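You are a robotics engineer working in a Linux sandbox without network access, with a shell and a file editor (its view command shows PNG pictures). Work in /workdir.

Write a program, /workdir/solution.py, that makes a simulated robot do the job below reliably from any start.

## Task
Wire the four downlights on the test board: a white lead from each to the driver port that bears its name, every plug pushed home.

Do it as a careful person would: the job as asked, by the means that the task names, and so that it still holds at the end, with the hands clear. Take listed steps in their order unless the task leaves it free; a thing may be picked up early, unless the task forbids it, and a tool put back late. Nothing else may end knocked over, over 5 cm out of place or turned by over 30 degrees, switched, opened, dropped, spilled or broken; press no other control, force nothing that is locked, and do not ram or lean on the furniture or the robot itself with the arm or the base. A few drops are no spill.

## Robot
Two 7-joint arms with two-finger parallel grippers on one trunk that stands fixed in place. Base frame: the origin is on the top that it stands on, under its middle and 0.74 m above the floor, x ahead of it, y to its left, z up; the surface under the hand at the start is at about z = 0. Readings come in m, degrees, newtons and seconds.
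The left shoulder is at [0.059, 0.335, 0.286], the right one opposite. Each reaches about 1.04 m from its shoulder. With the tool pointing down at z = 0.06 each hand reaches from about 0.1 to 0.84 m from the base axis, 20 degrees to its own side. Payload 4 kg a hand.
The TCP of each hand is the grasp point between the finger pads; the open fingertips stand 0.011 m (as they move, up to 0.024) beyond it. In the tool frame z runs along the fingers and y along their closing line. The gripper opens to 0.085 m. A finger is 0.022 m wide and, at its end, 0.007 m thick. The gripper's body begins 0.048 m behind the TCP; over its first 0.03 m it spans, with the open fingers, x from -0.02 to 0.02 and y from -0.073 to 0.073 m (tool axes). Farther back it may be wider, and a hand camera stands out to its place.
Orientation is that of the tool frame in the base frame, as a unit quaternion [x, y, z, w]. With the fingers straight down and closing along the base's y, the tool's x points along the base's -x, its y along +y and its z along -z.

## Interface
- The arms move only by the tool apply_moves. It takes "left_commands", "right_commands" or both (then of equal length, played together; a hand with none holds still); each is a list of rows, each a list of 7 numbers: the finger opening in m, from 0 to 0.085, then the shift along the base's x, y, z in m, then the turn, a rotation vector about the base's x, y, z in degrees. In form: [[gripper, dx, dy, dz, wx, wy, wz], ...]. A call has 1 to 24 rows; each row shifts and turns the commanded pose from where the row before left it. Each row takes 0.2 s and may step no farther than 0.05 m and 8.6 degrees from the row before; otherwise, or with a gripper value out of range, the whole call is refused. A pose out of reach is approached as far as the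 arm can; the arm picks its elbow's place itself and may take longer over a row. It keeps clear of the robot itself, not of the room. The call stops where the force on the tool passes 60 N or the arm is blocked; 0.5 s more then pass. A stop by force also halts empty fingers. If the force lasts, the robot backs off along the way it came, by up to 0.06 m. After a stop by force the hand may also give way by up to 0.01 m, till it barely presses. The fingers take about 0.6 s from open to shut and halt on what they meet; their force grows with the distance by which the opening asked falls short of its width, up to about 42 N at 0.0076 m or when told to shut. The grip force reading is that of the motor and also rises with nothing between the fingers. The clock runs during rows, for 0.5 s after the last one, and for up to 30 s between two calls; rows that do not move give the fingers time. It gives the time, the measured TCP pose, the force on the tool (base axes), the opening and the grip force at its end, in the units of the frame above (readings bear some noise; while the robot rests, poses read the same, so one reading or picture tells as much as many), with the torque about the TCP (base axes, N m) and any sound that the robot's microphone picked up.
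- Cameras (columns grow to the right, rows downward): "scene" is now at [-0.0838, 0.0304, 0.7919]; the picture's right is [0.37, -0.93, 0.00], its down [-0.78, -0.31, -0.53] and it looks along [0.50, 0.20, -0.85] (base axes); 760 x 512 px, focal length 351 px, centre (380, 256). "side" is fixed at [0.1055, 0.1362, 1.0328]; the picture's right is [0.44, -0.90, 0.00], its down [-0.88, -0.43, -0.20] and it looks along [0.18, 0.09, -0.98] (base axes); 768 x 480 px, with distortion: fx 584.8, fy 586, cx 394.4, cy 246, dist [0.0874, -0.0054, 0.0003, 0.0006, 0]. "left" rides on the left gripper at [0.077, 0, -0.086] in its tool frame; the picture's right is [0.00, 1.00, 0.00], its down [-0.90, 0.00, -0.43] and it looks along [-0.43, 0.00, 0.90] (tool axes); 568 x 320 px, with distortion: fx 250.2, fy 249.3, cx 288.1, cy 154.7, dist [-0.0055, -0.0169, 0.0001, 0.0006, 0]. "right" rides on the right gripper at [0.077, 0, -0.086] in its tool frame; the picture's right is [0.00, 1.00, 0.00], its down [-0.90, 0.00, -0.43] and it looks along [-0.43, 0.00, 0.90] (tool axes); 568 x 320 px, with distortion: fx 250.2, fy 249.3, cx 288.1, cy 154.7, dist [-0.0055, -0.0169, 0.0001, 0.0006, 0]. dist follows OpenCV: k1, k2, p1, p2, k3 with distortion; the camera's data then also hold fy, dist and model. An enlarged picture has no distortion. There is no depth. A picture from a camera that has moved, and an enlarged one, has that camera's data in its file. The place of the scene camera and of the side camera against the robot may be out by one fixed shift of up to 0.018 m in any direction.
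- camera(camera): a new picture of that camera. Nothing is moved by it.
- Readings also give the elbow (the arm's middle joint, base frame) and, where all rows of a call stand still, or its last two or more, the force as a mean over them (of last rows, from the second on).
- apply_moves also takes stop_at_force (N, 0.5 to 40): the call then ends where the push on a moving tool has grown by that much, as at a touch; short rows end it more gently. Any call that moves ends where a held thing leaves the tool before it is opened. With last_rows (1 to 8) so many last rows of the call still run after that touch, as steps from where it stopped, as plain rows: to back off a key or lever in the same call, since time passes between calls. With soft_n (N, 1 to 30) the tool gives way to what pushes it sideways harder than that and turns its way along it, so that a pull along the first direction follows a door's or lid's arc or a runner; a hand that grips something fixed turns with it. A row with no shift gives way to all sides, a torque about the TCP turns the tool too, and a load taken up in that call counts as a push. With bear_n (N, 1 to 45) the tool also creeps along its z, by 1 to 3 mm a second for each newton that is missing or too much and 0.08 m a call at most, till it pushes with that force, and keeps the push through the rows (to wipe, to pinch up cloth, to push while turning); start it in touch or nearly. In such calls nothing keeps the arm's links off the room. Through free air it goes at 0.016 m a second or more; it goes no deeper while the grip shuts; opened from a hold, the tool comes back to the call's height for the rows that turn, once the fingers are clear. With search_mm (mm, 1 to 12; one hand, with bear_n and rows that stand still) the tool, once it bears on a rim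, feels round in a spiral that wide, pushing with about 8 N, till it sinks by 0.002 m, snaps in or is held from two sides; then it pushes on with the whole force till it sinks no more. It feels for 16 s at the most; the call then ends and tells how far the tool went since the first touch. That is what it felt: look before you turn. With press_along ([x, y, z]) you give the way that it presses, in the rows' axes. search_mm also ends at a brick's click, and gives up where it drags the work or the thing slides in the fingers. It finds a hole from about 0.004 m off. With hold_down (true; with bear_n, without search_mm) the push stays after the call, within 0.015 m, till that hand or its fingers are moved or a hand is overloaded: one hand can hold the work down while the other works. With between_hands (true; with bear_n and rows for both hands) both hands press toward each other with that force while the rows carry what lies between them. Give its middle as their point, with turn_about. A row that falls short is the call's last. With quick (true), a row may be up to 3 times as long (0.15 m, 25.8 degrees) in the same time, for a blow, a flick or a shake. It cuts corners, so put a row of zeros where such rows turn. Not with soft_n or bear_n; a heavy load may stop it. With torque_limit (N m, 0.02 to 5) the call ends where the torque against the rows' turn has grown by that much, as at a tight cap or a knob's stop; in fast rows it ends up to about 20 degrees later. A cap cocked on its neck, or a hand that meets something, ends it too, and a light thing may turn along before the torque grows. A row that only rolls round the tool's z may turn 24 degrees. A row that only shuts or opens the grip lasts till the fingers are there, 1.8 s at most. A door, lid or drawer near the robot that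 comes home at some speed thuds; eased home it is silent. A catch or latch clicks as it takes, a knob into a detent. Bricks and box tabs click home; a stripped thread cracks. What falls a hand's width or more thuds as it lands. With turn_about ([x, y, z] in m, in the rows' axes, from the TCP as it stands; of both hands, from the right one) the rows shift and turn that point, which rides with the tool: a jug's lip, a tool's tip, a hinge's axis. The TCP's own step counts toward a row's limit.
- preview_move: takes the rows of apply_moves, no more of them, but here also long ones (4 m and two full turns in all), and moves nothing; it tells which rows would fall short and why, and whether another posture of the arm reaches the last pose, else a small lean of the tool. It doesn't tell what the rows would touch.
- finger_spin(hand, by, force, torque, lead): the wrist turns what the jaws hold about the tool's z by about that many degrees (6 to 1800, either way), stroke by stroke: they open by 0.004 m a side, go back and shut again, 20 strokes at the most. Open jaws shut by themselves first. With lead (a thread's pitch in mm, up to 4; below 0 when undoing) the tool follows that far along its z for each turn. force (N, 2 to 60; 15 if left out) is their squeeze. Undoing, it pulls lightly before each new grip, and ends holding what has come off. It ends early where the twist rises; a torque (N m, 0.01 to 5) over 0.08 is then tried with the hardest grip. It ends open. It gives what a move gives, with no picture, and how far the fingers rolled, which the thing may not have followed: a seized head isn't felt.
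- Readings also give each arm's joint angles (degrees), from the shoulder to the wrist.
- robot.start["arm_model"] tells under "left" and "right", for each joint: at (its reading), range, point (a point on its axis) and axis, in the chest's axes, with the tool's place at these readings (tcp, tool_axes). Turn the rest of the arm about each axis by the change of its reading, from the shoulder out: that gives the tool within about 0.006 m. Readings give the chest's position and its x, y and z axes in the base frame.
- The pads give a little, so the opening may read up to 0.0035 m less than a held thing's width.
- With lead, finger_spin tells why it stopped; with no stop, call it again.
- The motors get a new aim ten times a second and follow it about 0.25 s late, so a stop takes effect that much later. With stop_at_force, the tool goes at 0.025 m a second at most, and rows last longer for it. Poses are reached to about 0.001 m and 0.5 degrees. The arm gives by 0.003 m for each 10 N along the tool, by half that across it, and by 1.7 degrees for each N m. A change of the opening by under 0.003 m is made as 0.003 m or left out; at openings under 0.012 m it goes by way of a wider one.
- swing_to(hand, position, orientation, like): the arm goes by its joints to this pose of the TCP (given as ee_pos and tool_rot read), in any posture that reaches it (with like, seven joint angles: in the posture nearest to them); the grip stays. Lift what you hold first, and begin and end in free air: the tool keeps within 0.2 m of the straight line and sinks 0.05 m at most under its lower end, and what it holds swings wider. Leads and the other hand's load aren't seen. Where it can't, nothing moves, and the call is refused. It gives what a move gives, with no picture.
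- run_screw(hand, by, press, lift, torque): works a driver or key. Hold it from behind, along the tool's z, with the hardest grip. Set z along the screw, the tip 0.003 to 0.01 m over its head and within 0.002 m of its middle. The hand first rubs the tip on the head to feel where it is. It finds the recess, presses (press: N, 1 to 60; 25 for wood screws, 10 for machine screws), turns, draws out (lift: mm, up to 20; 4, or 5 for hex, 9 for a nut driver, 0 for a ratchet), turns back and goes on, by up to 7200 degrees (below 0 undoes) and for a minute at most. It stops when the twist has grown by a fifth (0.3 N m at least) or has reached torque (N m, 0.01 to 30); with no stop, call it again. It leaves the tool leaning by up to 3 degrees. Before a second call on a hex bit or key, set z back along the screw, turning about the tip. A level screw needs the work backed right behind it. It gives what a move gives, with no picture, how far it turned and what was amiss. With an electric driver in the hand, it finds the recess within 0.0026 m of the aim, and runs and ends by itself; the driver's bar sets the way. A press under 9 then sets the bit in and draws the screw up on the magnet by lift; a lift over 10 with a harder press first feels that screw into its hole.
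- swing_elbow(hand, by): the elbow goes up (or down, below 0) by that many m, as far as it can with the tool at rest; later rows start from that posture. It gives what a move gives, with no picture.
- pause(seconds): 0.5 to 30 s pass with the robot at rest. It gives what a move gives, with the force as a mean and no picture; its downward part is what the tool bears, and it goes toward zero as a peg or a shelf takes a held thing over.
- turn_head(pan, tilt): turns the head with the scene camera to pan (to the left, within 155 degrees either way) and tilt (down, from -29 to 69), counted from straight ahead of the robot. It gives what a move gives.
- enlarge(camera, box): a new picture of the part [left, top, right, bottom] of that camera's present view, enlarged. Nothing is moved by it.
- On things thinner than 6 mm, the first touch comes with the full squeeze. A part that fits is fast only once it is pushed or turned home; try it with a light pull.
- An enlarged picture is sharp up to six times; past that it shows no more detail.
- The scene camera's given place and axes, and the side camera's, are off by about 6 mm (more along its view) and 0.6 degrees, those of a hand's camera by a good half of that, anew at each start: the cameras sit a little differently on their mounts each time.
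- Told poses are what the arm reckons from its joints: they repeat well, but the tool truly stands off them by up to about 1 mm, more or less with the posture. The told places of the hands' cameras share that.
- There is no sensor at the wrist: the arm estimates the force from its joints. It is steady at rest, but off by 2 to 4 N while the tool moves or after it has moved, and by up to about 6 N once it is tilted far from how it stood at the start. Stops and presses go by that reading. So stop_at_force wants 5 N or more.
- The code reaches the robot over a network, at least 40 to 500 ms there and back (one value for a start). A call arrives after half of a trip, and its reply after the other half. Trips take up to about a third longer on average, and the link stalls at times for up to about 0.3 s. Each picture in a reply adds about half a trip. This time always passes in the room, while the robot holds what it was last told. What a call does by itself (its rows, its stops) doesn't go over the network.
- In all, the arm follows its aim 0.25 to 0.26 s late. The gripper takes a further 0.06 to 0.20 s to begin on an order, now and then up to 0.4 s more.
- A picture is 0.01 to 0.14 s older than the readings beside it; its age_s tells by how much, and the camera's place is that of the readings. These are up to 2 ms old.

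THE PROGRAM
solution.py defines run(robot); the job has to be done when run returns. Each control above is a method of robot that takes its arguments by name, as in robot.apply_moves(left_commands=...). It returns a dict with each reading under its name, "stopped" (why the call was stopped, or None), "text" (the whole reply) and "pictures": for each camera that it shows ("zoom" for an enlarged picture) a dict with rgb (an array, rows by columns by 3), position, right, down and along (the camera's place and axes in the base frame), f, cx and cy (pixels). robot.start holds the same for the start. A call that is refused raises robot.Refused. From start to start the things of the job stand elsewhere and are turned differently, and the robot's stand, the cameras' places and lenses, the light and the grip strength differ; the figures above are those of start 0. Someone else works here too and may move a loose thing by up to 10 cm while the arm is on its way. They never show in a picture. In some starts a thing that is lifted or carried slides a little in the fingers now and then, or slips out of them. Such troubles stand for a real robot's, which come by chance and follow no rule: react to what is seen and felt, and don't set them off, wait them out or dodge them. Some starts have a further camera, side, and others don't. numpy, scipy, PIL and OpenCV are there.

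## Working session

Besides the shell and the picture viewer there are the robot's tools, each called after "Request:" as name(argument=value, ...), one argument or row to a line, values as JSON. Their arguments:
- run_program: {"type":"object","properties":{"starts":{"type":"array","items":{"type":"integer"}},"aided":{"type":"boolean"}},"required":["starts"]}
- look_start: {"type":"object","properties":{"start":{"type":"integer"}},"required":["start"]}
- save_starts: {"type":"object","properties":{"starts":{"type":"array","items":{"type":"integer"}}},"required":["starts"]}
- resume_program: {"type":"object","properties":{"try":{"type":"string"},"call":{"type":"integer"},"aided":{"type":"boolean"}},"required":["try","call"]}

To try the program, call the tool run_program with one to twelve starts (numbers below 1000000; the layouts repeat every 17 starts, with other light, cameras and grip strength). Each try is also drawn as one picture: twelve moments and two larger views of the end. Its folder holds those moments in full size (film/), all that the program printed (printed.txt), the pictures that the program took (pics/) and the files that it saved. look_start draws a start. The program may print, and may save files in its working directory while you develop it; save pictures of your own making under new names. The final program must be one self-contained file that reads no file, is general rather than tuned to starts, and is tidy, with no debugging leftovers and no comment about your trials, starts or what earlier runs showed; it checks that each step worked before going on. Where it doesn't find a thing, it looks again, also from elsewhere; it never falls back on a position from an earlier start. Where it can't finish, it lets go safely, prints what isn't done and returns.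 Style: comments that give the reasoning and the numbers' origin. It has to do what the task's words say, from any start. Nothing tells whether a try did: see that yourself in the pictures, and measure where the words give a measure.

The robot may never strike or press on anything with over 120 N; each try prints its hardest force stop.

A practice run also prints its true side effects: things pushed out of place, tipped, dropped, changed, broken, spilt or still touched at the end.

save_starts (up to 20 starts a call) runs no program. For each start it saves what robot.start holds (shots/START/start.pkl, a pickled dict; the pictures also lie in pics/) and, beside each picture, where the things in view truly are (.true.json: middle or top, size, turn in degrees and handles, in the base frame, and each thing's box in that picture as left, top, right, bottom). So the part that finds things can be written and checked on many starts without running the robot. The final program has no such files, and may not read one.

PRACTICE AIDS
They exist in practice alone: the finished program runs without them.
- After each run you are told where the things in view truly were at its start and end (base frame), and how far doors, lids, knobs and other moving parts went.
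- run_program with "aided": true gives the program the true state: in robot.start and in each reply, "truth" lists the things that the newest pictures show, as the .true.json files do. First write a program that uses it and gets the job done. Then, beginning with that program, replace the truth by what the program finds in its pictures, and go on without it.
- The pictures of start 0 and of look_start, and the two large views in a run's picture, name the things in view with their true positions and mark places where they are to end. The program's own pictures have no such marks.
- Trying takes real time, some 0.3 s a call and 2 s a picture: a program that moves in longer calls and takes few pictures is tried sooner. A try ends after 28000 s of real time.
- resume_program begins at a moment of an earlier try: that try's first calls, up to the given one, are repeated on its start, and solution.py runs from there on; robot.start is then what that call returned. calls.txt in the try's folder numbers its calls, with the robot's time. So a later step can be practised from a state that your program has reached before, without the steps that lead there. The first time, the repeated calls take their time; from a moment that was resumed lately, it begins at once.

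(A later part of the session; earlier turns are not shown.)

Request:
run_program(
  starts=[50,51,52,53,54,55,56,57,58,59,60,61],
  aided=true,
)

```text
start 50: the program ran to its end; ended at 800 s after 472 calls; force stops 0; side effects: none; picture: runs/028_start50/film.png
truly, at the start (base frame, m): light lead middle [0.414, 0.251, 0.003]; lead plug middle [0.413, -0.004, 0.007], turned 41.0 degrees; lead plug middle [0.414, 0.507, 0.007], turned 76.0 degrees; light lead middle [0.38, 0.227, 0.003]; lead plug middle [0.379, -0.028, 0.007], turned 21.0 degrees; lead plug middle [0.38, 0.483, 0.007], turned 150.0 degrees; light lead middle [0.354, 0.354, 0.003]; lead plug middle [0.355, 0.098, 0.007], turned 21.0 degrees; lead plug middle [0.354, 0.609, 0.007], turned 159.0 degrees; light lead middle [0.296, 0.337, 0.003]; lead plug middle [0.295, 0.081, 0.007], turned 61.0 degrees; lead plug middle [0.297, 0.593, 0.007], turned 135.0 degrees
truly, at the end (base frame, m): light lead middle [0.233, 0.146, 0.088]; lead plug middle [0.23, -0.03, 0.055], turned 177.0 degrees; lead plug middle [0.214, 0.283, 0.059], turned 0.0 degrees; light lead middle [0.275, 0.248, 0.127]; lead plug middle [0.23, 0.09, 0.054], turned 175.0 degrees; lead plug middle [0.213, 0.329, 0.058], turned -2.0 degrees; light lead middle [0.264, 0.375, 0.12]; lead plug middle [0.213, 0.237, 0.058], turned 180.0 degrees; lead plug middle [0.23, 0.55, 0.054], turned 1.0 degrees; light lead middle [0.29, 0.31, 0.134]; lead plug middle [0.213, 0.191, 0.059], turned -180.0 degrees; lead plug middle [0.23, 0.43, 0.055], turned 0.0 degrees; drain trap middle [0.305, -0.405, 0.029], turned 0.0 degrees
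All four lights are wired.

start 51: the program ran to its end; ended at 1027 s after 593 calls; force stops 0; side effects: none; picture: runs/028_start51/film.png
truly, at the start (base frame, m): light lead middle [0.401, 0.381, 0.003]; lead plug middle [0.439, 0.128, 0.007], turned 50.0 degrees; lead plug middle [0.362, 0.634, 0.007], turned 85.0 degrees; light lead middle [0.335, 0.174, 0.004]; lead plug middle [0.384, -0.076, 0.007], turned 23.0 degrees; lead plug middle [0.283, 0.424, 0.007], turned 103.0 degrees; light lead middle [0.296, 0.299, 0.004]; lead plug middle [0.285, 0.047, 0.007], turned 86.0 degrees; lead plug middle [0.334, 0.549, 0.007], turned 95.0 degrees; light lead middle [0.3, 0.292, 0.003]; lead plug middle [0.327, 0.044, 0.007], turned 73.0 degrees; lead plug middle [0.299, 0.545, 0.007], turned 110.0 degrees
truly, at the end (base frame, m): light lead middle [0.221, 0.377, 0.088]; lead plug middle [0.214, 0.237, 0.059], turned 180.0 degrees; lead plug middle [0.231, 0.55, 0.055], turned 2.0 degrees; light lead middle [0.221, 0.152, 0.079]; lead plug middle [0.23, -0.03, 0.055], turned 180.0 degrees; lead plug middle [0.214, 0.284, 0.06], turned -93.0 degrees; light lead middle [0.225, 0.193, 0.052]; lead plug middle [0.23, 0.09, 0.055], turned -180.0 degrees; lead plug middle [0.213, 0.329, 0.059], turned 2.0 degrees; light lead middle [0.238, 0.269, 0.063]; lead plug middle [0.213, 0.191, 0.06], turned 179.0 degrees; lead plug middle [0.23, 0.429, 0.055], turned 3.0 degrees; drain trap middle [0.305, -0.405, 0.029], turned 0.0 degrees
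the plug doesn't lie still
All four lights are wired.

start 52: the program ran to its end; ended at 1137 s after 640 calls; force stops 0; side effects: none; picture: runs/028_start52/film.png
truly, at the start (base frame, m): light lead middle [0.407, 0.373, 0.003]; lead plug middle [0.406, 0.135, 0.007], turned 131.0 degrees; lead plug middle [0.371, 0.617, 0.007], turned 149.0 degrees; light lead middle [0.392, 0.262, 0.003]; lead plug middle [0.379, 0.008, 0.007], turned 47.0 degrees; lead plug middle [0.403, 0.515, 0.007], turned 88.0 degrees; light lead middle [0.335, 0.308, 0.003]; lead plug middle [0.346, 0.052, 0.007], turned 23.0 degrees; lead plug middle [0.324, 0.563, 0.007], turned 161.0 degrees; light lead middle [0.302, 0.224, 0.003]; lead plug middle [0.292, -0.032, 0.007], turned 59.0 degrees; lead plug middle [0.312, 0.48, 0.007], turned 133.0 degrees
truly, at the end (base frame, m): light lead middle [0.219, 0.376, 0.085]; lead plug middle [0.213, 0.237, 0.058], turned -180.0 degrees; lead plug middle [0.231, 0.55, 0.055], turned 2.0 degrees; light lead middle [0.219, 0.145, 0.087]; lead plug middle [0.23, -0.03, 0.055], turned 179.0 degrees; lead plug middle [0.214, 0.283, 0.059], turned 0.0 degrees; light lead middle [0.275, 0.291, 0.15]; lead plug middle [0.213, 0.191, 0.058], turned -179.0 degrees; lead plug middle [0.23, 0.43, 0.054], turned 1.0 degrees; light lead middle [0.278, 0.23, 0.119]; lead plug middle [0.23, 0.09, 0.054], turned -176.0 degrees; lead plug middle [0.214, 0.329, 0.058], turned 1.0 degrees; drain trap middle [0.305, -0.405, 0.029], turned 0.0 degrees
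the fingers came down on something
the plug doesn't lie still
the plug doesn't lie still
the plug doesn't lie still
All four lights are wired.

start 53: the program ran to its end; ended at 767 s after 469 calls; force stops 0; side effects: none; picture: runs/028_start53/film.png
truly, at the start (base frame, m): light lead middle [0.434, 0.26, 0.003]; lead plug middle [0.435, 0.004, 0.007], turned 41.0 degrees; lead plug middle [0.432, 0.515, 0.007], turned 77.0 degrees; light lead middle [0.317, 0.136, 0.003]; lead plug middle [0.317, -0.119, 0.007], turned 174.0 degrees; lead plug middle [0.311, 0.392, 0.008], turned 2.0 degrees; light lead middle [0.331, 0.325, 0.003]; lead plug middle [0.314, 0.069, 0.008], turned -5.0 degrees; lead plug middle [0.339, 0.58, 0.007], turned -173.0 degrees; light lead middle [0.299, 0.239, 0.003]; lead plug middle [0.295, -0.017, 0.007], turned -85.0 degrees; lead plug middle [0.304, 0.495, 0.007], turned -90.0 degrees
truly, at the end (base frame, m): light lead middle [0.222, 0.377, 0.088]; lead plug middle [0.214, 0.237, 0.059], turned 179.0 degrees; lead plug middle [0.231, 0.55, 0.055], turned 1.0 degrees; light lead middle [0.199, 0.147, 0.126]; lead plug middle [0.23, -0.03, 0.055], turned 177.0 degrees; lead plug middle [0.213, 0.283, 0.059], turned 0.0 degrees; light lead middle [0.196, 0.336, 0.084]; lead plug middle [0.213, 0.191, 0.059], turned 180.0 degrees; lead plug middle [0.231, 0.43, 0.055], turned -2.0 degrees; light lead middle [0.284, 0.23, 0.112]; lead plug middle [0.23, 0.09, 0.055], turned 179.0 degrees; lead plug middle [0.213, 0.329, 0.059], turned 0.0 degrees; drain trap middle [0.305, -0.405, 0.029], turned 0.0 degrees
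All four lights are wired.

start 54: the program ran to its end; ended at 1002 s after 580 calls; force stops 0; side effects: light lead3 is still touched; picture: runs/028_start54/film.png
truly, at the start (base frame, m): light lead middle [0.423, 0.413, 0.003]; lead plug middle [0.421, 0.157, 0.007], turned 41.0 degrees; lead plug middle [0.425, 0.668, 0.007], turned 76.0 degrees; light lead middle [0.346, 0.21, 0.003]; lead plug middle [0.322, -0.04, 0.007], turned 37.0 degrees; lead plug middle [0.393, 0.456, 0.007], turned -39.0 degrees; light lead middle [0.361, 0.319, 0.003]; lead plug middle [0.369, 0.064, 0.007], turned -174.0 degrees; lead plug middle [0.35, 0.574, 0.007], turned 137.0 degrees; light lead middle [0.299, 0.318, 0.003]; lead plug middle [0.3, 0.063, 0.007], turned 68.0 degrees; lead plug middle [0.299, 0.574, 0.007], turned 143.0 degrees
truly, at the end (base frame, m): light lead middle [0.238, 0.428, 0.075]; lead plug middle [0.213, 0.287, 0.058], turned -180.0 degrees; lead plug middle [0.231, 0.6, 0.055], turned 4.0 degrees; light lead middle [0.276, 0.192, 0.104]; lead plug middle [0.23, 0.02, 0.054], turned 178.0 degrees; lead plug middle [0.213, 0.333, 0.059], turned 1.0 degrees; light lead middle [0.179, 0.282, 0.075]; lead plug middle [0.23, 0.14, 0.054], turned 173.0 degrees; lead plug middle [0.213, 0.379, 0.059], turned -7.0 degrees; light lead middle [0.298, 0.375, 0.108]; lead plug middle [0.213, 0.241, 0.058], turned 178.0 degrees; lead plug middle [0.23, 0.48, 0.054], turned -1.0 degrees; drain trap middle [0.305, -0.355, 0.029], turned 0.0 degrees
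All four lights are wired.

start 55: the program ran to its end; ended at 1654 s after 1150 calls; force stops 0; side effects: none; picture: runs/028_start55/film.png
truly, at the start (base frame, m): light lead middle [0.418, 0.263, 0.003]; lead plug middle [0.41, 0.008, 0.007], turned 87.0 degrees; lead plug middle [0.424, 0.519, 0.007], turned -59.0 degrees; light lead middle [0.401, 0.172, 0.003]; lead plug middle [0.42, -0.082, 0.007], turned -59.0 degrees; lead plug middle [0.368, 0.425, 0.007], turned 98.0 degrees; light lead middle [0.363, 0.257, 0.003]; lead plug middle [0.342, 0.002, 0.007], turned -54.0 degrees; lead plug middle [0.383, 0.511, 0.007], turned 153.0 degrees; light lead middle [0.306, 0.156, 0.003]; lead plug middle [0.293, -0.099, 0.007], turned 58.0 degrees; lead plug middle [0.319, 0.412, 0.007], turned 132.0 degrees
truly, at the end (base frame, m): light lead middle [0.253, 0.349, 0.047]; lead plug middle [0.277, 0.103, 0.009], turned 179.0 degrees; lead plug middle [0.23, 0.55, 0.054], turned 2.0 degrees; light lead middle [0.24, 0.126, 0.059]; lead plug middle [0.23, -0.03, 0.055], turned 177.0 degrees; lead plug middle [0.213, 0.283, 0.059], turned 0.0 degrees; light lead middle [0.269, 0.296, 0.072]; lead plug middle [0.213, 0.191, 0.058], turned 178.0 degrees; lead plug middle [0.23, 0.429, 0.055], turned 2.0 degrees; light lead middle [0.15, 0.185, 0.123]; lead plug middle [0.23, 0.09, 0.055], turned 179.0 degrees; lead plug middle [0.213, 0.329, 0.059], turned 0.0 degrees; drain trap middle [0.305, -0.405, 0.029], turned 0.0 degrees; electrical tape roll middle [-0.11, 0.06, 0.01], turned 90.0 degrees
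there is no room to get at the plug
there is no room to get at the plug
there is no room to get at the plug
there is no room to get at the plug
there is no room to get at the plug
there is no room to get at the plug
there is no room to get at the plug
there is no room to get at the plug
there is no room to get at the plug
there is no room to get at the plug
there is no room to get at the plug
there is no room to get at the plug
there is no room to get at the plug
there is no room to get at the plug
there is no room to get at the plug
there is no room to get at the plug
there is no room to get at the plug
there is no room to get at the plug
there is no room to get at the plug
there is no room to get at the plug
there is no room to get at the plug
there is no room to get at the plug
there is no room to get at the plug
there is no room to get at the plug
there is no room to get at the plug
there is no room to get at the plug
there is no room to get at the plug
there is no room to get at the plug
there is no room to get at the plug
there is no room to get at the plug
there is no room to get at the plug
there is no room to get at the plug
there is no room to get at the plug
there is no room to get at the plug
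there is no room to get at the plug
there is no room to get at the plug
there is no room to get at the plug
there is no room to get at the plug
there is no room to get at the plug
there is no room to get at the plug
there is no room to get at the plug
there is no room to get at the plug
there is no room to get at the plug
Not finished: too many steps have failed. 7 of 8 plugs are in.

start 56: the program ran to its end; ended at 884 s after 501 calls; force stops 0; side effects: none; picture: runs/028_start56/film.png
truly, at the start (base frame, m): light lead middle [0.417, 0.301, 0.003]; lead plug middle [0.409, 0.045, 0.007], turned 39.0 degrees; lead plug middle [0.425, 0.557, 0.007], turned 75.0 degrees; light lead middle [0.34, 0.166, 0.003]; lead plug middle [0.368, -0.087, 0.007], turned -47.0 degrees; lead plug middle [0.302, 0.419, 0.007], turned 113.0 degrees; light lead middle [0.362, 0.256, 0.003]; lead plug middle [0.346, 0.0, 0.007], turned 85.0 degrees; lead plug middle [0.364, 0.512, 0.007], turned -171.0 degrees; light lead middle [0.321, 0.347, 0.003]; lead plug middle [0.303, 0.091, 0.007], turned -81.0 degrees; lead plug middle [0.338, 0.602, 0.007], turned -102.0 degrees
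truly, at the end (base frame, m): light lead middle [0.278, 0.144, 0.1]; lead plug middle [0.23, -0.03, 0.054], turned 179.0 degrees; lead plug middle [0.214, 0.283, 0.059], turned 1.0 degrees; light lead middle [0.264, 0.182, 0.046]; lead plug middle [0.23, 0.09, 0.055], turned 177.0 degrees; lead plug middle [0.213, 0.328, 0.059], turned 2.0 degrees; light lead middle [0.279, 0.383, 0.115]; lead plug middle [0.213, 0.237, 0.059], turned -179.0 degrees; lead plug middle [0.23, 0.55, 0.055], turned -2.0 degrees; light lead middle [0.246, 0.323, 0.066]; lead plug middle [0.213, 0.191, 0.059], turned 180.0 degrees; lead plug middle [0.23, 0.43, 0.055], turned 3.0 degrees; drain trap middle [0.305, -0.405, 0.029], turned 0.0 degrees
the hand was stopped with the plug in it
All four lights are wired.

start 57: the program ran to its end; ended at 779 s after 477 calls; force stops 0; side effects: none; picture: runs/028_start57/film.png
truly, at the start (base frame, m): light lead middle [0.411, 0.34, 0.003]; lead plug middle [0.423, 0.085, 0.007], turned 29.0 degrees; lead plug middle [0.399, 0.596, 0.007], turned 32.0 degrees; light lead middle [0.397, 0.155, 0.003]; lead plug middle [0.414, -0.1, 0.007], turned -16.0 degrees; lead plug middle [0.364, 0.408, 0.007], turned 105.0 degrees; light lead middle [0.372, 0.266, 0.003]; lead plug middle [0.352, 0.011, 0.007], turned -28.0 degrees; lead plug middle [0.39, 0.52, 0.007], turned -110.0 degrees; light lead middle [0.322, 0.232, 0.003]; lead plug middle [0.318, -0.024, 0.007], turned 60.0 degrees; lead plug middle [0.325, 0.487, 0.007], turned 135.0 degrees
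truly, at the end (base frame, m): light lead middle [0.247, 0.384, 0.075]; lead plug middle [0.214, 0.237, 0.059], turned 180.0 degrees; lead plug middle [0.231, 0.55, 0.055], turned 2.0 degrees; light lead middle [0.222, 0.144, 0.092]; lead plug middle [0.23, -0.03, 0.055], turned 178.0 degrees; lead plug middle [0.214, 0.283, 0.059], turned -1.0 degrees; light lead middle [0.261, 0.281, 0.059]; lead plug middle [0.213, 0.191, 0.059], turned 179.0 degrees; lead plug middle [0.23, 0.43, 0.055], turned 3.0 degrees; light lead middle [0.295, 0.225, 0.097]; lead plug middle [0.23, 0.09, 0.054], turned 179.0 degrees; lead plug middle [0.214, 0.329, 0.059], turned 1.0 degrees; drain trap middle [0.305, -0.405, 0.029], turned 0.0 degrees
All four lights are wired.

start 58: the program ran to its end; ended at 830 s after 466 calls; force stops 0; side effects: none; picture: runs/028_start58/film.png
truly, at the start (base frame, m): light lead middle [0.425, 0.212, 0.003]; lead plug middle [0.433, -0.044, 0.007], turned 43.0 degrees; lead plug middle [0.417, 0.468, 0.007], turned 78.0 degrees; light lead middle [0.378, 0.151, 0.003]; lead plug middle [0.379, -0.105, 0.007], turned 22.0 degrees; lead plug middle [0.378, 0.407, 0.007], turned 150.0 degrees; light lead middle [0.305, 0.353, 0.003]; lead plug middle [0.328, 0.099, 0.007], turned 61.0 degrees; lead plug middle [0.279, 0.607, 0.007], turned 150.0 degrees; light lead middle [0.302, 0.293, 0.003]; lead plug middle [0.315, 0.038, 0.007], turned 24.0 degrees; lead plug middle [0.3, 0.548, 0.007], turned -122.0 degrees
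truly, at the end (base frame, m): light lead middle [0.223, 0.376, 0.09]; lead plug middle [0.214, 0.237, 0.059], turned 180.0 degrees; lead plug middle [0.231, 0.55, 0.055], turned 1.0 degrees; light lead middle [0.228, 0.142, 0.089]; lead plug middle [0.231, -0.03, 0.055], turned 179.0 degrees; lead plug middle [0.214, 0.283, 0.059], turned 1.0 degrees; light lead middle [0.248, 0.234, 0.059]; lead plug middle [0.23, 0.09, 0.055], turned -179.0 degrees; lead plug middle [0.213, 0.329, 0.059], turned 1.0 degrees; light lead middle [0.294, 0.29, 0.098]; lead plug middle [0.214, 0.191, 0.059], turned -180.0 degrees; lead plug middle [0.23, 0.43, 0.055], turned 0.0 degrees; drain trap middle [0.305, -0.405, 0.029], turned 0.0 degrees
All four lights are wired.

start 59: the program ran to its end; ended at 800 s after 454 calls; force stops 0; side effects: none; picture: runs/028_start59/film.png
truly, at the start (base frame, m): light lead middle [0.439, 0.326, 0.003]; lead plug middle [0.442, 0.07, 0.007], turned 42.0 degrees; lead plug middle [0.435, 0.582, 0.007], turned 77.0 degrees; light lead middle [0.362, 0.133, 0.003]; lead plug middle [0.338, -0.121, 0.007], turned -16.0 degrees; lead plug middle [0.385, 0.388, 0.007], turned 144.0 degrees; light lead middle [0.35, 0.277, 0.004]; lead plug middle [0.403, 0.03, 0.007], turned 162.0 degrees; lead plug middle [0.348, 0.529, 0.007], turned 4.0 degrees; light lead middle [0.331, 0.21, 0.003]; lead plug middle [0.368, -0.043, 0.007], turned 99.0 degrees; lead plug middle [0.297, 0.463, 0.007], turned 164.0 degrees
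truly, at the end (base frame, m): light lead middle [0.222, 0.376, 0.088]; lead plug middle [0.214, 0.237, 0.059], turned -179.0 degrees; lead plug middle [0.231, 0.55, 0.055], turned 1.0 degrees; light lead middle [0.22, 0.144, 0.091]; lead plug middle [0.231, -0.03, 0.055], turned 178.0 degrees; lead plug middle [0.214, 0.283, 0.059], turned 1.0 degrees; light lead middle [0.287, 0.283, 0.097]; lead plug middle [0.214, 0.191, 0.059], turned -179.0 degrees; lead plug middle [0.23, 0.43, 0.054], turned -3.0 degrees; light lead middle [0.148, 0.186, 0.122]; lead plug middle [0.23, 0.09, 0.055], turned 180.0 degrees; lead plug middle [0.213, 0.329, 0.059], turned 1.0 degrees; drain trap middle [0.305, -0.405, 0.029], turned 0.0 degrees
All four lights are wired.

start 60: the program ran to its end; ended at 911 s after 529 calls; force stops 0; side effects: none; picture: runs/028_start60/film.png
truly, at the start (base frame, m): light lead middle [0.308, 0.15, 0.003]; lead plug middle [0.324, -0.104, 0.007], turned 104.0 degrees; lead plug middle [0.32, 0.402, 0.007], turned 136.0 degrees; light lead middle [0.392, 0.164, 0.003]; lead plug middle [0.408, -0.091, 0.007], turned 25.0 degrees; lead plug middle [0.376, 0.419, 0.007], turned 153.0 degrees; light lead middle [0.285, 0.368, 0.003]; lead plug middle [0.282, 0.113, 0.007], turned 24.0 degrees; lead plug middle [0.291, 0.624, 0.007], turned 128.0 degrees; light lead middle [0.327, 0.301, 0.003]; lead plug middle [0.288, 0.049, 0.007], turned 76.0 degrees; lead plug middle [0.346, 0.556, 0.007], turned -171.0 degrees
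truly, at the end (base frame, m): light lead middle [0.194, 0.19, 0.083]; lead plug middle [0.23, 0.09, 0.054], turned -180.0 degrees; lead plug middle [0.213, 0.329, 0.058], turned 0.0 degrees; light lead middle [0.278, 0.138, 0.123]; lead plug middle [0.23, -0.03, 0.055], turned 179.0 degrees; lead plug middle [0.214, 0.283, 0.059], turned 0.0 degrees; light lead middle [0.197, 0.378, 0.103]; lead plug middle [0.214, 0.237, 0.059], turned -179.0 degrees; lead plug middle [0.23, 0.55, 0.055], turned 1.0 degrees; light lead middle [0.278, 0.342, 0.121]; lead plug middle [0.213, 0.191, 0.059], turned -177.0 degrees; lead plug middle [0.23, 0.43, 0.055], turned -1.0 degrees; drain trap middle [0.305, -0.405, 0.029], turned 0.0 degrees
All four lights are wired.

start 61: the program ran to its end; ended at 809 s after 497 calls; force stops 0; side effects: none; picture: runs/028_start61/film.png
truly, at the start (base frame, m): light lead middle [0.406, 0.356, 0.003]; lead plug middle [0.413, 0.101, 0.007], turned 36.0 degrees; lead plug middle [0.398, 0.612, 0.007], turned 60.0 degrees; light lead middle [0.348, 0.101, 0.003]; lead plug middle [0.308, -0.151, 0.007], turned -79.0 degrees; lead plug middle [0.386, 0.354, 0.007], turned -45.0 degrees; light lead middle [0.373, 0.358, 0.003]; lead plug middle [0.378, 0.104, 0.007], turned 169.0 degrees; lead plug middle [0.365, 0.613, 0.007], turned 132.0 degrees; light lead middle [0.328, 0.21, 0.003]; lead plug middle [0.346, -0.044, 0.007], turned 102.0 degrees; lead plug middle [0.326, 0.466, 0.007], turned -164.0 degrees
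truly, at the end (base frame, m): light lead middle [0.162, 0.137, 0.127]; lead plug middle [0.23, -0.03, 0.054], turned -180.0 degrees; lead plug middle [0.214, 0.283, 0.059], turned 0.0 degrees; light lead middle [0.261, 0.289, 0.049]; lead plug middle [0.213, 0.191, 0.059], turned 178.0 degrees; lead plug middle [0.23, 0.43, 0.054], turned 1.0 degrees; light lead middle [0.23, 0.381, 0.073]; lead plug middle [0.214, 0.237, 0.059], turned 179.0 degrees; lead plug middle [0.23, 0.55, 0.055], turned 4.0 degrees; light lead middle [0.145, 0.189, 0.11]; lead plug middle [0.23, 0.09, 0.055], turned 178.0 degrees; lead plug middle [0.213, 0.329, 0.059], turned 0.0 degrees; drain trap middle [0.305, -0.405, 0.029], turned 0.0 degrees
All four lights are wired.
```

```bash
cd /workdir; for r in 50 51 52 53 54 56 57 58 59 60 61; do echo == $r; python lg.py 028_start$r | cut -c1-400; done; grep -h "pieces" runs/028_start54/log.txt; python lg.py 028_start55 0 | cut -c1-250 | tail -5
```

```text
== 50
== 51
TUG mv (0.284,0.047 h-90) (0.323,-0.034 h-90) @78 t0 c1 l-16 |S17 *[?]0.315,0.474 h77 P[(1, 0.512), (0, 0.511), (2, 0.508)] |S12
 mv (0.328,0.032 h-84) (0.383,0.066 h-90) @183 t0 c1 l-8 LEAN btw15.1/err[0.6, 0.2, 3.4] btw8.1/err[1.8, 0.3, 4.3] btw7.0/err[1.3, 0.3, 4.3] <FAILED lean_over the plug doesn't lie still @ 199> |S17 *[9]0.384,-0.063 h-89
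 mv (0.278,0.430 h84 p-11) (0.362,0.376 h90) @277 shove (0.278,0.430 h84 p-11) @277 |S17 *[13]0.276,0.433 h88
 mv (0.405,0.189 h-55) (0.403,0.186 h-90) @519 t0 c1 LEAN btw4.2 IN (0.403,0.182 h-90) 5 @535 snap HAND [-7.7 0.3 0. ] true-est [-1.1 -0.9 -2.5] tilt 3 @ 541 gap-0.5 |S0
== 52
 mv (0.292,-0.031 h-92) (0.313,-0.014 h-90) @74 t0 c1 {79 stopped in row 5: FORCE z 0.0297} <FAILED close_at the fingers came down on something @ 79> |S13
 mv (0.292,-0.031 h-92) (0.313,-0.014 h-90) @99 t0 c1 f-0.008 LEAN IN (0.313,-0.016 h-90) 1 @113 {118 went: [0.0, 0.0013, -0.0029] z 0.0739} snap gap-0.3 |S16 *[5]0.311,0.492 h82
 mv (0.310,0.493 h82) (0.363,0.386 h90) @147 t0 c1 l-8 LEAN btw19.0 btw10.8 btw6.7 <FAILED lean_over the plug doesn't lie still @ 163> |S13
 mv (0.365,0.424 h67) (0.363,0.386 h90) @219 t20 c1 LEAN btw15.3 btw12.8 btw9.0 <FAILED lean_over the plug doesn't lie still @ 235> |S13
 shove (0.365,0.422 h66) @255 |S17
 mv (0.325,0.564 h87) (0.403,0.596 h90) @333 t20 c1 LEAN IN (0.403,0.598 h90) 2 @347 HAND [ 0.1 0.2 -0. ] true-est [-4.1 0.2 -0.6] tilt 6 @ 350 {352 went: [0.0016, 0.0003, -0.0042] z 0.0734} HAND [-1.2 0.2 0. ] true-est [-4.4 -0.1 0.1] tilt 4 @ 353 snap gap-0.6 |S16 *[24]0.345,0.066 h-80
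== 53
 PICK IN (0.295,-0.018 h-91) 1 @80 snap HAND [-0.2 0.4 0.1] true-est [0.5 0.3 4.3] tilt 4 @ 86 gap0.2 |S12
 PICK IN (0.433,0.514 h90) 3 @338 snap HAND [ 0.4 0.3 -0. ] true-est [-1.2 0.2 5. ] tilt 5 @ 344 gap-0.2 |S16 *[15]0.394,0.176 h-58
== 54
TUG mv (0.299,0.574 h90) (0.343,0.659 h90) @74 t0 c1 |S17 *[?]0.303,0.150 h-95 P[(1, 0.502), (2, 0.511), (0, 0.512)] |S12
 PICK IN (0.368,0.051 h-98) 1 @225 {230 went: [0.0004, 0.0011, -0.0031] z 0.074} snap gap-0.6 |S16 *[10]0.344,0.540 h72
 PICK IN (0.425,0.669 h89) 3 @401 {406 went: [0.0026, 0.0005, -0.0036] z 0.0733} snap gap-0.5 |S16 *[18]0.394,0.229 h-58
== 56
 mv (0.291,0.127 h-91) (0.352,0.162 h-90) @294 t0 c1 u0.005 {301 stopped in row 5: the held thing left the tool z 0.0507} <FAILED carry the hand was stopped with the plug in it @ 301> |S17 *[13]0.310,0.140,0.012 h-92
 PICK IN (0.378,0.354 h68) 6 @417 snap HAND [ 1.3 0.3 -0. ] true-est [1.6 0. 2.6] tilt 2 @ 423 gap0.1 |S0
== 57
 PICK IN (0.318,-0.024 h-91) 1 @80 {85 went: [0.001, 0.0004, -0.0035] z 0.0746} snap gap-0.7 |S12
== 58
 mv (0.300,0.548 h92) (0.353,0.575 h90) @74 t0 c1 u0.005 LEAN IN (0.353,0.574 h90) 2 @88 snap HAND [0. 0.5 0.4] true-est [ 0.6 -0.8 4. ] tilt 2 @ 94 gap0.6 |S16 *[1]0.314,0.057 h-92
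 PICK IN (0.328,0.099 h-87) G(t40 c1 l0 f0.001 u0.0005) 1 @176 {181 went: [0.0017, 0.0018, -0.0026] z 0.0724} snap gap0.6 |S16 *[9]0.283,0.493 h95
 PICK IN (0.417,0.468 h92) 3 @336 snap HAND [-1. 0.1 -0. ] true-est [ 1.8 -0.1 3.8] tilt 2 @ 342 gap0.3 |S16 *[15]0.382,0.171 h-60
== 59
 PICK IN (0.347,0.534 h86) 2 @172 {177 went: [-0.0004, 0.0001, -0.0026] z 0.0732} snap gap-1.2 |S16 *[8]0.392,0.047 h-65
== 60
 mv (0.280,0.114 h-90) (0.351,0.107 h-90) @74 shove (0.280,0.114 h-90) @74 {78 stopped in row 9: FORCE z 0.0377} |S25
== 61
 mv (0.346,-0.049 h-76) (0.363,-0.042 h-90) @106 t0 c1 u0.005 LEAN IN (0.363,-0.043 h-90) 1 @120 snap HAND [-0.2 0.6 -0.1] true-est [1. 0.1 3.8] tilt 3 @ 126 gap0.3 |S12 known2/6
 PICK IN (0.386,0.353 h87) 2 @156 {161 went: [0.0051, 0.0, -0.0128]  z 0.0633} gap4.1 snap gap-1.1 |S20 *[3]0.323,0.017 h-86 *[?]0.332,0.113 h-72 known1/5
TUG mv (0.380,0.139 h-58) (0.373,0.068 h-90) @253 t20 c1 |S17 *[?]0.355,0.564 h78 P[(4, 0.497)] |S12
 mv (0.355,0.565 h78) (0.364,0.568 h90) @298 t0 c1 LEAN IN (0.364,0.568 h90) 3 @312 {317 went: [0.0013, -0.0004, -0.0054] z 0.0711} snap gap-0.7 |S16 *[6]0.360,0.139 h-81
  pieces 4 [[0.097, 0.389, 0.163], [0.085, 0.396, 0.148]] @ 475
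  pieces 1 [[0.124, 0.323, 0.045]] @ 500
  pieces 1 [[0.124, 0.323, 0.045]] @ 512
  pieces 1 [[0.124, 0.323, 0.045]] @ 524
  pieces 1 [[0.124, 0.325, 0.045]] @ 536
  pieces 1 [[0.124, 0.325, 0.045]] @ 548
 shove (0.276,0.102 h-90 p-8) @1012 <FAILED shove there is no room to get at the plug @ 1012> |S18
 mv (0.277,0.102,0.010 h-90 p-8) (0.352,0.170 h-90) @1034 shove (0.277,0.102,0.010 h-90 p-8) @1034 <FAILED shove there is no room to get at the plug @ 1034> |S16
 shove (0.277,0.102,0.010 h-90 p-8) @1090 <FAILED shove there is no room to get at the plug @ 1090> |S16
 mv (0.277,0.102,0.010 h-90 p-9) (0.352,0.170 h-90) @1110 shove (0.277,0.102,0.010 h-90 p-9) @1110 <FAILED shove there is no room to get at the plug @ 1110> |S16
 mv (0.276,0.102,0.010 h-90 p-8) (0.352,0.170 h-90) @1150 shove (0.276,0.102,0.010 h-90 p-8) @1150 <FAILED shove there is no room to get at the plug @ 1150> <real 1938 calls 1150>
```

```bash
cd /workdir && wc -l src/*.py && cat src/a_head.py src/b_hand.py src/c_view.py
```

```text
   64 src/a_head.py
   44 src/b_hand.py
   80 src/c_view.py
  143 src/d_board.py
  308 src/e_plug.py
  161 src/f_arm.py
   70 src/g_plan.py
  731 src/h_job.py
 1601 total
"""Wire four downlights to the driver ports that bear their names.

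The board stands before the left arm, so that arm does the work and the right one is parked.
  1. The hand camera finds the eight sockets, is calibrated on them, and reads the labels.
  2. One plug of a lead is pulled a few centimetres. The plug that follows is its other end;
     that tells the leads apart even where they cross or lie side by side.
  3. A plug lies flat and a socket faces up. So the plug is taken with the hand leaning 45 degrees
     one way, and pushed in with it leaning 45 degrees the other way. A plug that lies where the
     hand can't lean so is first moved to a clear spot.
  4. Each step is checked in a picture, and done again if it failed.

Lengths are in metres and angles in degrees. Sizes of the board and the plugs were measured in
enlarged pictures; those of the hand come from the robot's data and from pictures of it.
"""
import itertools

import cv2
import numpy as np
from scipy.ndimage import map_coordinates
from scipy.optimize import least_squares, linear_sum_assignment
from scipy.spatial import cKDTree
from scipy.spatial.transform import Rotation

X, Y, Z = np.eye(3)


class Failed(Exception):
    """A step didn't work; the text says which."""


def unit(v):
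    return np.asarray(v, float) / np.linalg.norm(v)


def turn(axis, degrees):
    """Matrix of a turn about a unit axis."""
    k = np.array([[0, -axis[2], axis[1]], [axis[2], 0, -axis[0]], [-axis[1], axis[0], 0]])
    t = np.radians(degrees)
    return np.eye(3) + np.sin(t) * k + (1 - np.cos(t)) * k @ k


def turn_between(first, second):
    """Rotation vector (degrees, base axes) from one orientation to another."""
    return Rotation.from_matrix(second @ first.T).as_rotvec(degrees=True)


def bearing(v):
    """Direction of a vector seen from above: 0 is ahead, 90 is to the left."""
    return np.degrees(np.arctan2(v[1], v[0]))


def wrap(degrees):
    return (degrees + 180) % 360 - 180


def corners(low, high):
    return np.array(list(itertools.product(*zip(low, high))))


def tool_axes(yaw, pitch):
    """Hand with its camera toward `yaw`; a positive pitch leans the fingers to that side too."""
    return turn(Z, yaw) @ turn(Y, -pitch) @ np.diag([1.0, -1.0, -1.0])


# ---------------------------------------------------------------------------------- the hand

WIDE_OPEN = 0.085
# The hand camera in the tool frame: its place, and its right, down and along axes as columns.
CAMERA_AT = np.array([0.077, 0.0, -0.086])
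CAMERA_AXES = np.array([[0, 1, 0], [-0.9026, 0, -0.4306], [-0.4306, 0, 0.9026]]).T


def view_pose(point, yaw, pitch, up, distance):
    """Tool pose that shows a point from that distance, `up` (a tangent) over the picture's middle."""
    axes = tool_axes(yaw, pitch)
    return point - axes @ (CAMERA_AT + distance * CAMERA_AXES @ unit([0, -up, 1])), axes


def fingertip(opening):
    """How far the tips stand beyond the TCP: they swing on links, from 0.024 shut to 0.011 open."""
    return 0.024 - 0.013 * (max(opening - 0.013, 0) / 0.072) ** 2


def finger_boxes(opening):
    """Both fingers as (low, high) corners in the tool frame: pad, its backing, two links."""
    w, tip = opening / 2, fingertip(opening)
    one = [((-0.011, w, tip - 0.038), (0.011, w + 0.007, tip)),
           ((-0.008, w, tip - 0.045), (0.008, w + 0.014, tip - 0.004)),
           ((-0.014, w, tip - 0.060), (0.014, w + 0.028, tip - 0.040)),
           ((-0.020, w, tip - 0.075), (0.020, min(w + 0.045, 0.075), tip - 0.055))]
    other = [((lo[0], -hi[1], lo[2]), (hi[0], -lo[1], hi[2])) for lo, hi in one]
    return np.array(one + other)


BODY_BOXES = np.array([((-0.020, -0.073, -0.085), (0.020, 0.073, -0.048)),   # knuckles
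                       ((-0.038, -0.040, -0.140), (0.038, 0.040, -0.075)),   # palm
                       ((-0.060, -0.020, -0.125), (-0.035, 0.020, -0.085)),  # box on its back
                       ((0.060, -0.020, -0.120), (0.105, 0.020, -0.080)),    # camera
                       ((-0.046, -0.046, -0.300), (0.075, 0.046, -0.140))])  # wrist


def box_distance(points, boxes):
    """Distance of each point from the nearest of the boxes; negative inside one."""
    middle, half = boxes.mean(1), (boxes[:, 1] - boxes[:, 0]) / 2
    d = np.abs(points[:, None] - middle) - half
    return (np.linalg.norm(np.maximum(d, 0), axis=2) + np.minimum(d.max(2), 0)).min(1)


# ---------------------------------------------------------------------------------- pictures

class View:
    """An enlarged (so undistorted) picture of the hand camera, with the pose it was taken from."""

    def __init__(self, picture, opening, mount_error):
        self.rgb = np.asarray(picture["rgb"], np.float32)
        self.size = np.array(self.rgb.shape[1::-1])
        self.f, self.centre = picture["f"], np.array([picture["cx"], picture["cy"]])
        self.told_at = np.array(picture["position"])
        self.told_axes = np.array([picture[k] for k in ("right", "down", "along")]).T
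        self.tool_axes = self.told_axes @ CAMERA_AXES.T
        self.tool_at = self.told_at - self.tool_axes @ CAMERA_AT
        self.opening = opening
        self.correct(mount_error)

    def correct(self, mount_error):
        """Applies the camera's shift and turn on its mount (camera axes; metres, radians)."""
        self.at = self.told_at + self.told_axes @ mount_error[:3]
        self.axes = self.told_axes @ Rotation.from_rotvec(mount_error[3:]).as_matrix()

    def project(self, points):
        v = (points - self.at) @ self.axes
        return self.centre + self.f * v[..., :2] / np.maximum(v[..., 2:], 1e-3)

    def ray(self, pixel):
        return unit(self.axes @ np.append((pixel - self.centre) / self.f, 1))

    def scale(self, point):
        """Pixels per metre at that point."""
        return self.f / max((point - self.at) @ self.axes[:, 2], 1e-3)

    def clear(self, margin):
        """Mask of the pixels that the fingers, grown by `margin`, don't cover."""
        mask = np.ones(self.rgb.shape[:2], np.uint8)
        for low, high in finger_boxes(self.opening):
            box = self.tool_at + corners(low - margin, high + margin) @ self.tool_axes.T
            cv2.fillConvexPoly(mask, cv2.convexHull(self.project(box).astype(np.int32)), 0)
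        return mask

    def sample(self, points, margin=0.004):
        """Colours at a grid of points, and which of the points are in sight."""
        uv = self.project(points).astype(np.float32)
        seen = cv2.remap(self.clear(margin), uv, None, cv2.INTER_NEAREST)
        rgb = cv2.remap(self.rgb, uv, None, cv2.INTER_LINEAR, borderMode=cv2.BORDER_REPLICATE)
        return rgb, seen > 0

    def shows(self, point, border):
        """Whether the point and all within `border` of it lie in the picture."""
        uv, r = self.project(point), border * self.scale(point)
        return bool((uv > r).all() and (uv < self.size - r).all())


def grid(middle, size, step, axes=np.eye(3)):
    """Points of a rectangle in the plane of the first two axes; rows run along the first."""
    u, v = (np.arange(-s / 2, s / 2 + step / 2, step) for s in size)
    return middle + u[:, None, None] * axes[:, 0] + v[None, :, None] * axes[:, 1]


def at_cell(points, row, column):
    """The point of a grid at a fractional row and column."""
    return (points[0, 0] + row * (points[1, 0] - points[0, 0])
            + column * (points[0, 1] - points[0, 0]))


def disc(pixels):
    size = int(pixels) // 2 * 2 + 1
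    return cv2.getStructuringElement(cv2.MORPH_ELLIPSE, (size, size))


def blobs(mask):
    """Yields each patch of a mask: its pixels, its middle, and its long and short half axes."""
    count, labels, stats, _ = cv2.connectedComponentsWithStats(mask.astype(np.uint8))
    for k in range(1, count):
        left, top, width, height, area = stats[k]
        if area >= 20:
            pixels = np.argwhere(labels[top:top + height, left:left + width] == k) + (top, left)
            yield pixels, pixels.mean(0), 2 * np.sqrt(np.linalg.eigvalsh(np.cov(pixels.T))[::-1] + 1e-6)
```

```bash
cd /workdir && cat src/f_arm.py src/g_plan.py
```

```text
# ---------------------------------------------------------------------------------- the arm

TRAVEL_HEIGHT = 0.25  # of the TCP, clear of the arches of wired cords
VIEW_HEIGHT = 0.21
PEDESTAL = 0.047      # radius of the column under the shoulder


class Kinematics:
    """The left arm's joints, to tell beforehand which poses it takes with room to spare."""

    def __init__(self, start):
        model = start["arm_model"]["left"]
        chest, axes = np.array(start["chest position"]), np.array(start["chest axes"]).T
        self.rest, self.limits = np.array(model["at"]), np.array(model["range"])
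        self.points = chest + np.array(model["point"]) @ axes.T
        self.directions = np.array([unit(axes @ a) for a in model["axis"]])
        self.tcp, self.tool = chest + axes @ model["tcp"], axes @ np.array(model["tool_axes"]).T
        self.shoulder = self.points[1]
        self.hand_length = np.linalg.norm(self.tcp - self.points[5])

    def forward(self, joints):
        rot, shift, points, directions = np.eye(3), np.zeros(3), [], []
        for point, direction, angle in zip(self.points, self.directions, joints - self.rest):
            points.append(rot @ point + shift)
            directions.append(rot @ direction)
            rot = rot @ turn(direction, angle)
            shift = points[-1] - rot @ point
        return rot @ self.tcp + shift, rot @ self.tool, np.array(points), np.array(directions)

    def within_span(self, at, axes):
        """The elbow's limits put the wrist 0.24 to 0.73 from the shoulder; stay inside that."""
        return 0.262 < np.linalg.norm(at - self.hand_length * axes[:, 2] - self.shoulder) < 0.70

    def solve(self, at, axes, seed=None):
        """Joint angles for a pose, elbow up and clear of the limits, or None."""
        if not self.within_span(at, axes):
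            return None
        toward = bearing(at - self.hand_length * axes[:, 2] - self.shoulder)
        if seed is None:
            seed = [-toward, 30, 0, 115, 0, 35, np.clip(wrap(toward - bearing(axes[:, 0])), -150, 150)]
        joints, (low, high) = np.array(seed, float), self.limits.T
        for _ in range(60):
            p, rot, points, directions = self.forward(joints)
            error = np.r_[at - p, 0.3 * np.radians(turn_between(rot, axes))]
            jacobian = np.vstack([np.cross(directions, p - points).T, 0.3 * directions.T])
            inverse = jacobian.T @ np.linalg.inv(jacobian @ jacobian.T + 1e-4 * np.eye(6))
            # The seventh freedom is used to move joints off the last 25 degrees of their range.
            ease = np.maximum(low + 25 - joints, 0) - np.maximum(joints - high + 25, 0)
            ease[3] = 0
            change = np.degrees(inverse @ error) + 0.5 * (ease - inverse @ jacobian @ ease)
            if np.linalg.norm(error) < 5e-4 and np.abs(change).max() < 0.5:
                break
            joints = np.clip(joints + change * min(1, 15 / np.abs(change).max()), low + 3, high - 3)
        return joints if np.linalg.norm(error) < 0.002 and points[3, 2] > 0.3 else None


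class Arm:
    """The left arm: moves to poses, keeps the last readings, and takes pictures."""

    def __init__(self, robot):
        self.robot, self.reading = robot, robot.start
        self.kinematics = Kinematics(robot.start)
        self.lens = robot.start["pictures"]["left"]
        self.mount_error = np.zeros(6)
        self.asked_opening = WIDE_OPEN
        self.aim = self.pose

    @property
    def pose(self):
        return (np.array(self.reading["left_ee_pos"]),
                Rotation.from_quat(self.reading["left_tool_rot"]).as_matrix())

    @property
    def opening(self):
        return self.reading["left_opening"]

    def play(self, steps, **options):
        """Runs rows of shifts and turns. Tells whether they all ran and the hand got there."""
        for first in range(0, len(steps), 24):
            part = np.array(steps[first:first + 24], float)
            self.reading = self.robot.apply_moves(
                left_commands=[[self.asked_opening, *row] for row in part.tolist()], **options)
            at, axes = self.aim
            for row in part:
                at, axes = at + row[:3], Rotation.from_rotvec(row[3:], degrees=True).as_matrix() @ axes
            # Rows count from the pose aimed at, which a stop sets back to the measured one.
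            arrived = (not self.reading["stopped"] and np.linalg.norm(at - self.pose[0]) < 0.008
                       and np.linalg.norm(turn_between(axes, self.pose[1])) < 4)
            self.aim = (at, axes) if arrived else self.pose
            if not arrived:
                return False
        return True

    def glide(self, *poses, pace=0.035, **options):
        """Goes straight from pose to pose, `pace` metres or 7 degrees a row, and settles."""
        steps, (at, axes) = [], self.aim
        for next_at, next_axes in poses:
            step = np.r_[next_at - at, turn_between(axes, next_axes)]
            count = int(max(np.linalg.norm(step[:3]) / pace, np.linalg.norm(step[3:]) / 7)) + 1
            steps += [step / count] * count
            at, axes = next_at, next_axes
        return self.play(steps + [np.zeros(6)], **options)

    def shift(self, by, **options):
        return self.glide((self.aim[0] + by, self.aim[1]), **options)

    def swing(self, at, axes, joints=None):
        """Goes through free air to a pose, in a posture of our own choice."""
        joints = self.kinematics.solve(at, axes) if joints is None else joints
        like = {} if joints is None else {"like": joints.tolist()}
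        try:
            self.reading = self.robot.swing_to(
                hand="left", position=at.tolist(),
                orientation=Rotation.from_matrix(axes).as_quat().tolist(), **like)
        except self.robot.Refused as refusal:
            raise Failed(f"the arm can't get there ({refusal})")
        self.aim = self.pose
        if np.linalg.norm(self.aim[0] - at) > 0.01:
            raise Failed("the arm was stopped on its way")

    def grip(self, opening):
        self.asked_opening = opening
        self.play([np.zeros(6)] * 2)

    def rise(self):
        if self.aim[0][2] < VIEW_HEIGHT - 0.01:
            self.shift((TRAVEL_HEIGHT - self.aim[0][2]) * Z)

    def views(self, stops, width):
        """Pictures from poses high over the work, with the fingers out of the way.

        Each stop is a pose and the point to be shown. Stops out of reach are left out.
        """
        views = []
        for at, axes, point in stops:
            if not self.kinematics.within_span(at, axes):
                continue
            self.rise()
            self.asked_opening = WIDE_OPEN
            far_round = np.linalg.norm(turn_between(self.aim[1], axes)) > 65
            if far_round or not self.glide((at, axes), pace=0.048):
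                try:
                    self.swing(at, axes)
                except Failed:
                    continue
                self.grip(WIDE_OPEN)
            views.append(self.look(point, width))
        return views

    def look(self, point, width):
        """An enlarged picture about a point, `width` metres wide there."""
        at, axes = self.pose
        x, y, depth = (point - at - axes @ CAMERA_AT) @ axes @ CAMERA_AXES
        size = np.array(self.lens["rgb"].shape[1::-1])
        half = size / 2 * np.clip(self.lens["f"] * width / depth / size[0], 1 / 6, 1)
        middle = np.array([self.lens["cx"], self.lens["cy"]]) + self.lens["f"] * np.array([x, y]) / depth
        middle = np.clip(middle, half, size - half)
        reply = self.robot.enlarge(camera="left", box=np.r_[middle - half, middle + half].tolist())
        return View(reply["pictures"]["zoom"], self.opening, self.mount_error)


# ---------------------------------------------------------------------------------- grasps

STRADDLE = 0.021     # opening round a plug: 4 mm to spare on each side
PLUGGING_TILT = 45   # of the fingers against the plug: shares the quarter turn evenly
TUG = 0.055          # how far a plug is pulled to see which other one follows
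HOME_GAP = 0.0012    # a plug that is home is measured within about this much
SLACK_REACH = 0.41   # a plug this far from its seated other end leaves the cord slack


class Grasp:
    """A way to hold a plug by its two sides.

    tilt: how far the fingers lean toward the pin. camera: 1 on the pin's side, -1 on the cord's.
    lean: turn about the plug's axis; the square body turns with it when the fingers shut.
    forward, lift: the fingertips' middle along the plug, and their lowest edge over its underside.
    """

    def __init__(self, tilt, camera=1, lean=0, forward=0.001, lift=0.0005):
        self.tilt, self.camera, self.lean, self.forward, self.lift = tilt, camera, lean, forward, lift
        self.axes = tool_axes(90 - 90 * camera, camera * tilt)
        # The lowest edge of a finger (22 wide, 7 thick) lies this far under the tips' middle.
        drop = (0.011 * abs(np.sin(np.radians(tilt)))
                + (STRADDLE / 2 + 0.007) * abs(np.tan(np.radians(lean))))
        self.at = np.array([forward, 0, lift + drop - HALF_WIDTH]) - fingertip(0) * self.axes[:, 2]

    def pose(self, plug, lean=None):
        """The tool's pose on that plug."""
        frame = (turn(Z, bearing(plug.pin)) @ turn(Y, -np.degrees(np.arcsin(plug.pin[2])))
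                 @ turn(X, self.lean if lean is None else lean))
        return plug.at + frame @ self.at, frame @ self.axes

    def held(self):
        """The plug in the tool frame."""
        return Plug(-self.at @ self.axes, self.axes.T)


def clearance(at, axes, opening, obstacles):
    """Least room between the hand and the obstacles' points, there and on the way down to it."""
    boxes = np.vstack([finger_boxes(opening), BODY_BOXES])
    near = obstacles[np.linalg.norm(obstacles - at + 0.08 * axes[:, 2], axis=1) < 0.16]
    if not len(near):
        return 0.05
    return min(box_distance((near - at - rise * Z) @ axes, boxes).min() for rise in (0, 0.012, 0.03))


def cord_room(at, axes, cords):
    """Least room between other cords' points and the fingers with the space between them."""
    if not len(cords):
        return 0.05
    jaws = finger_boxes(STRADDLE)[:2]
    jaws[:, 0, 1] = -jaws[:, 1, 1]
    return box_distance((cords - at) @ axes, jaws).min()


def cords_in(view, middle, size):
    """Points along the tops of the cords that lie on the table there."""
    step = 0.0007
    points = grid(np.append(middle[:2], 0.0035), size, step)
    rgb, seen = view.sample(points)
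    mask = (cord_map(rgb, step) > 0.3) & seen
    lines = [pixels for pixels, _, (long, _) in blobs(mask) if long * step > 0.008]
    pixels = np.vstack(lines + [np.zeros((0, 2), int)])[::3]
    return points[pixels[:, 0], pixels[:, 1]]


def without_own_cord(cords, plug):
    x, y, _ = ((cords - plug.at) @ turn(Z, bearing(plug.pin))).T
    return cords[np.abs(y) > np.where(x > TAIL, HALF_WIDTH + 0.001, 0.004 + 0.3 * (TAIL - x))]
```

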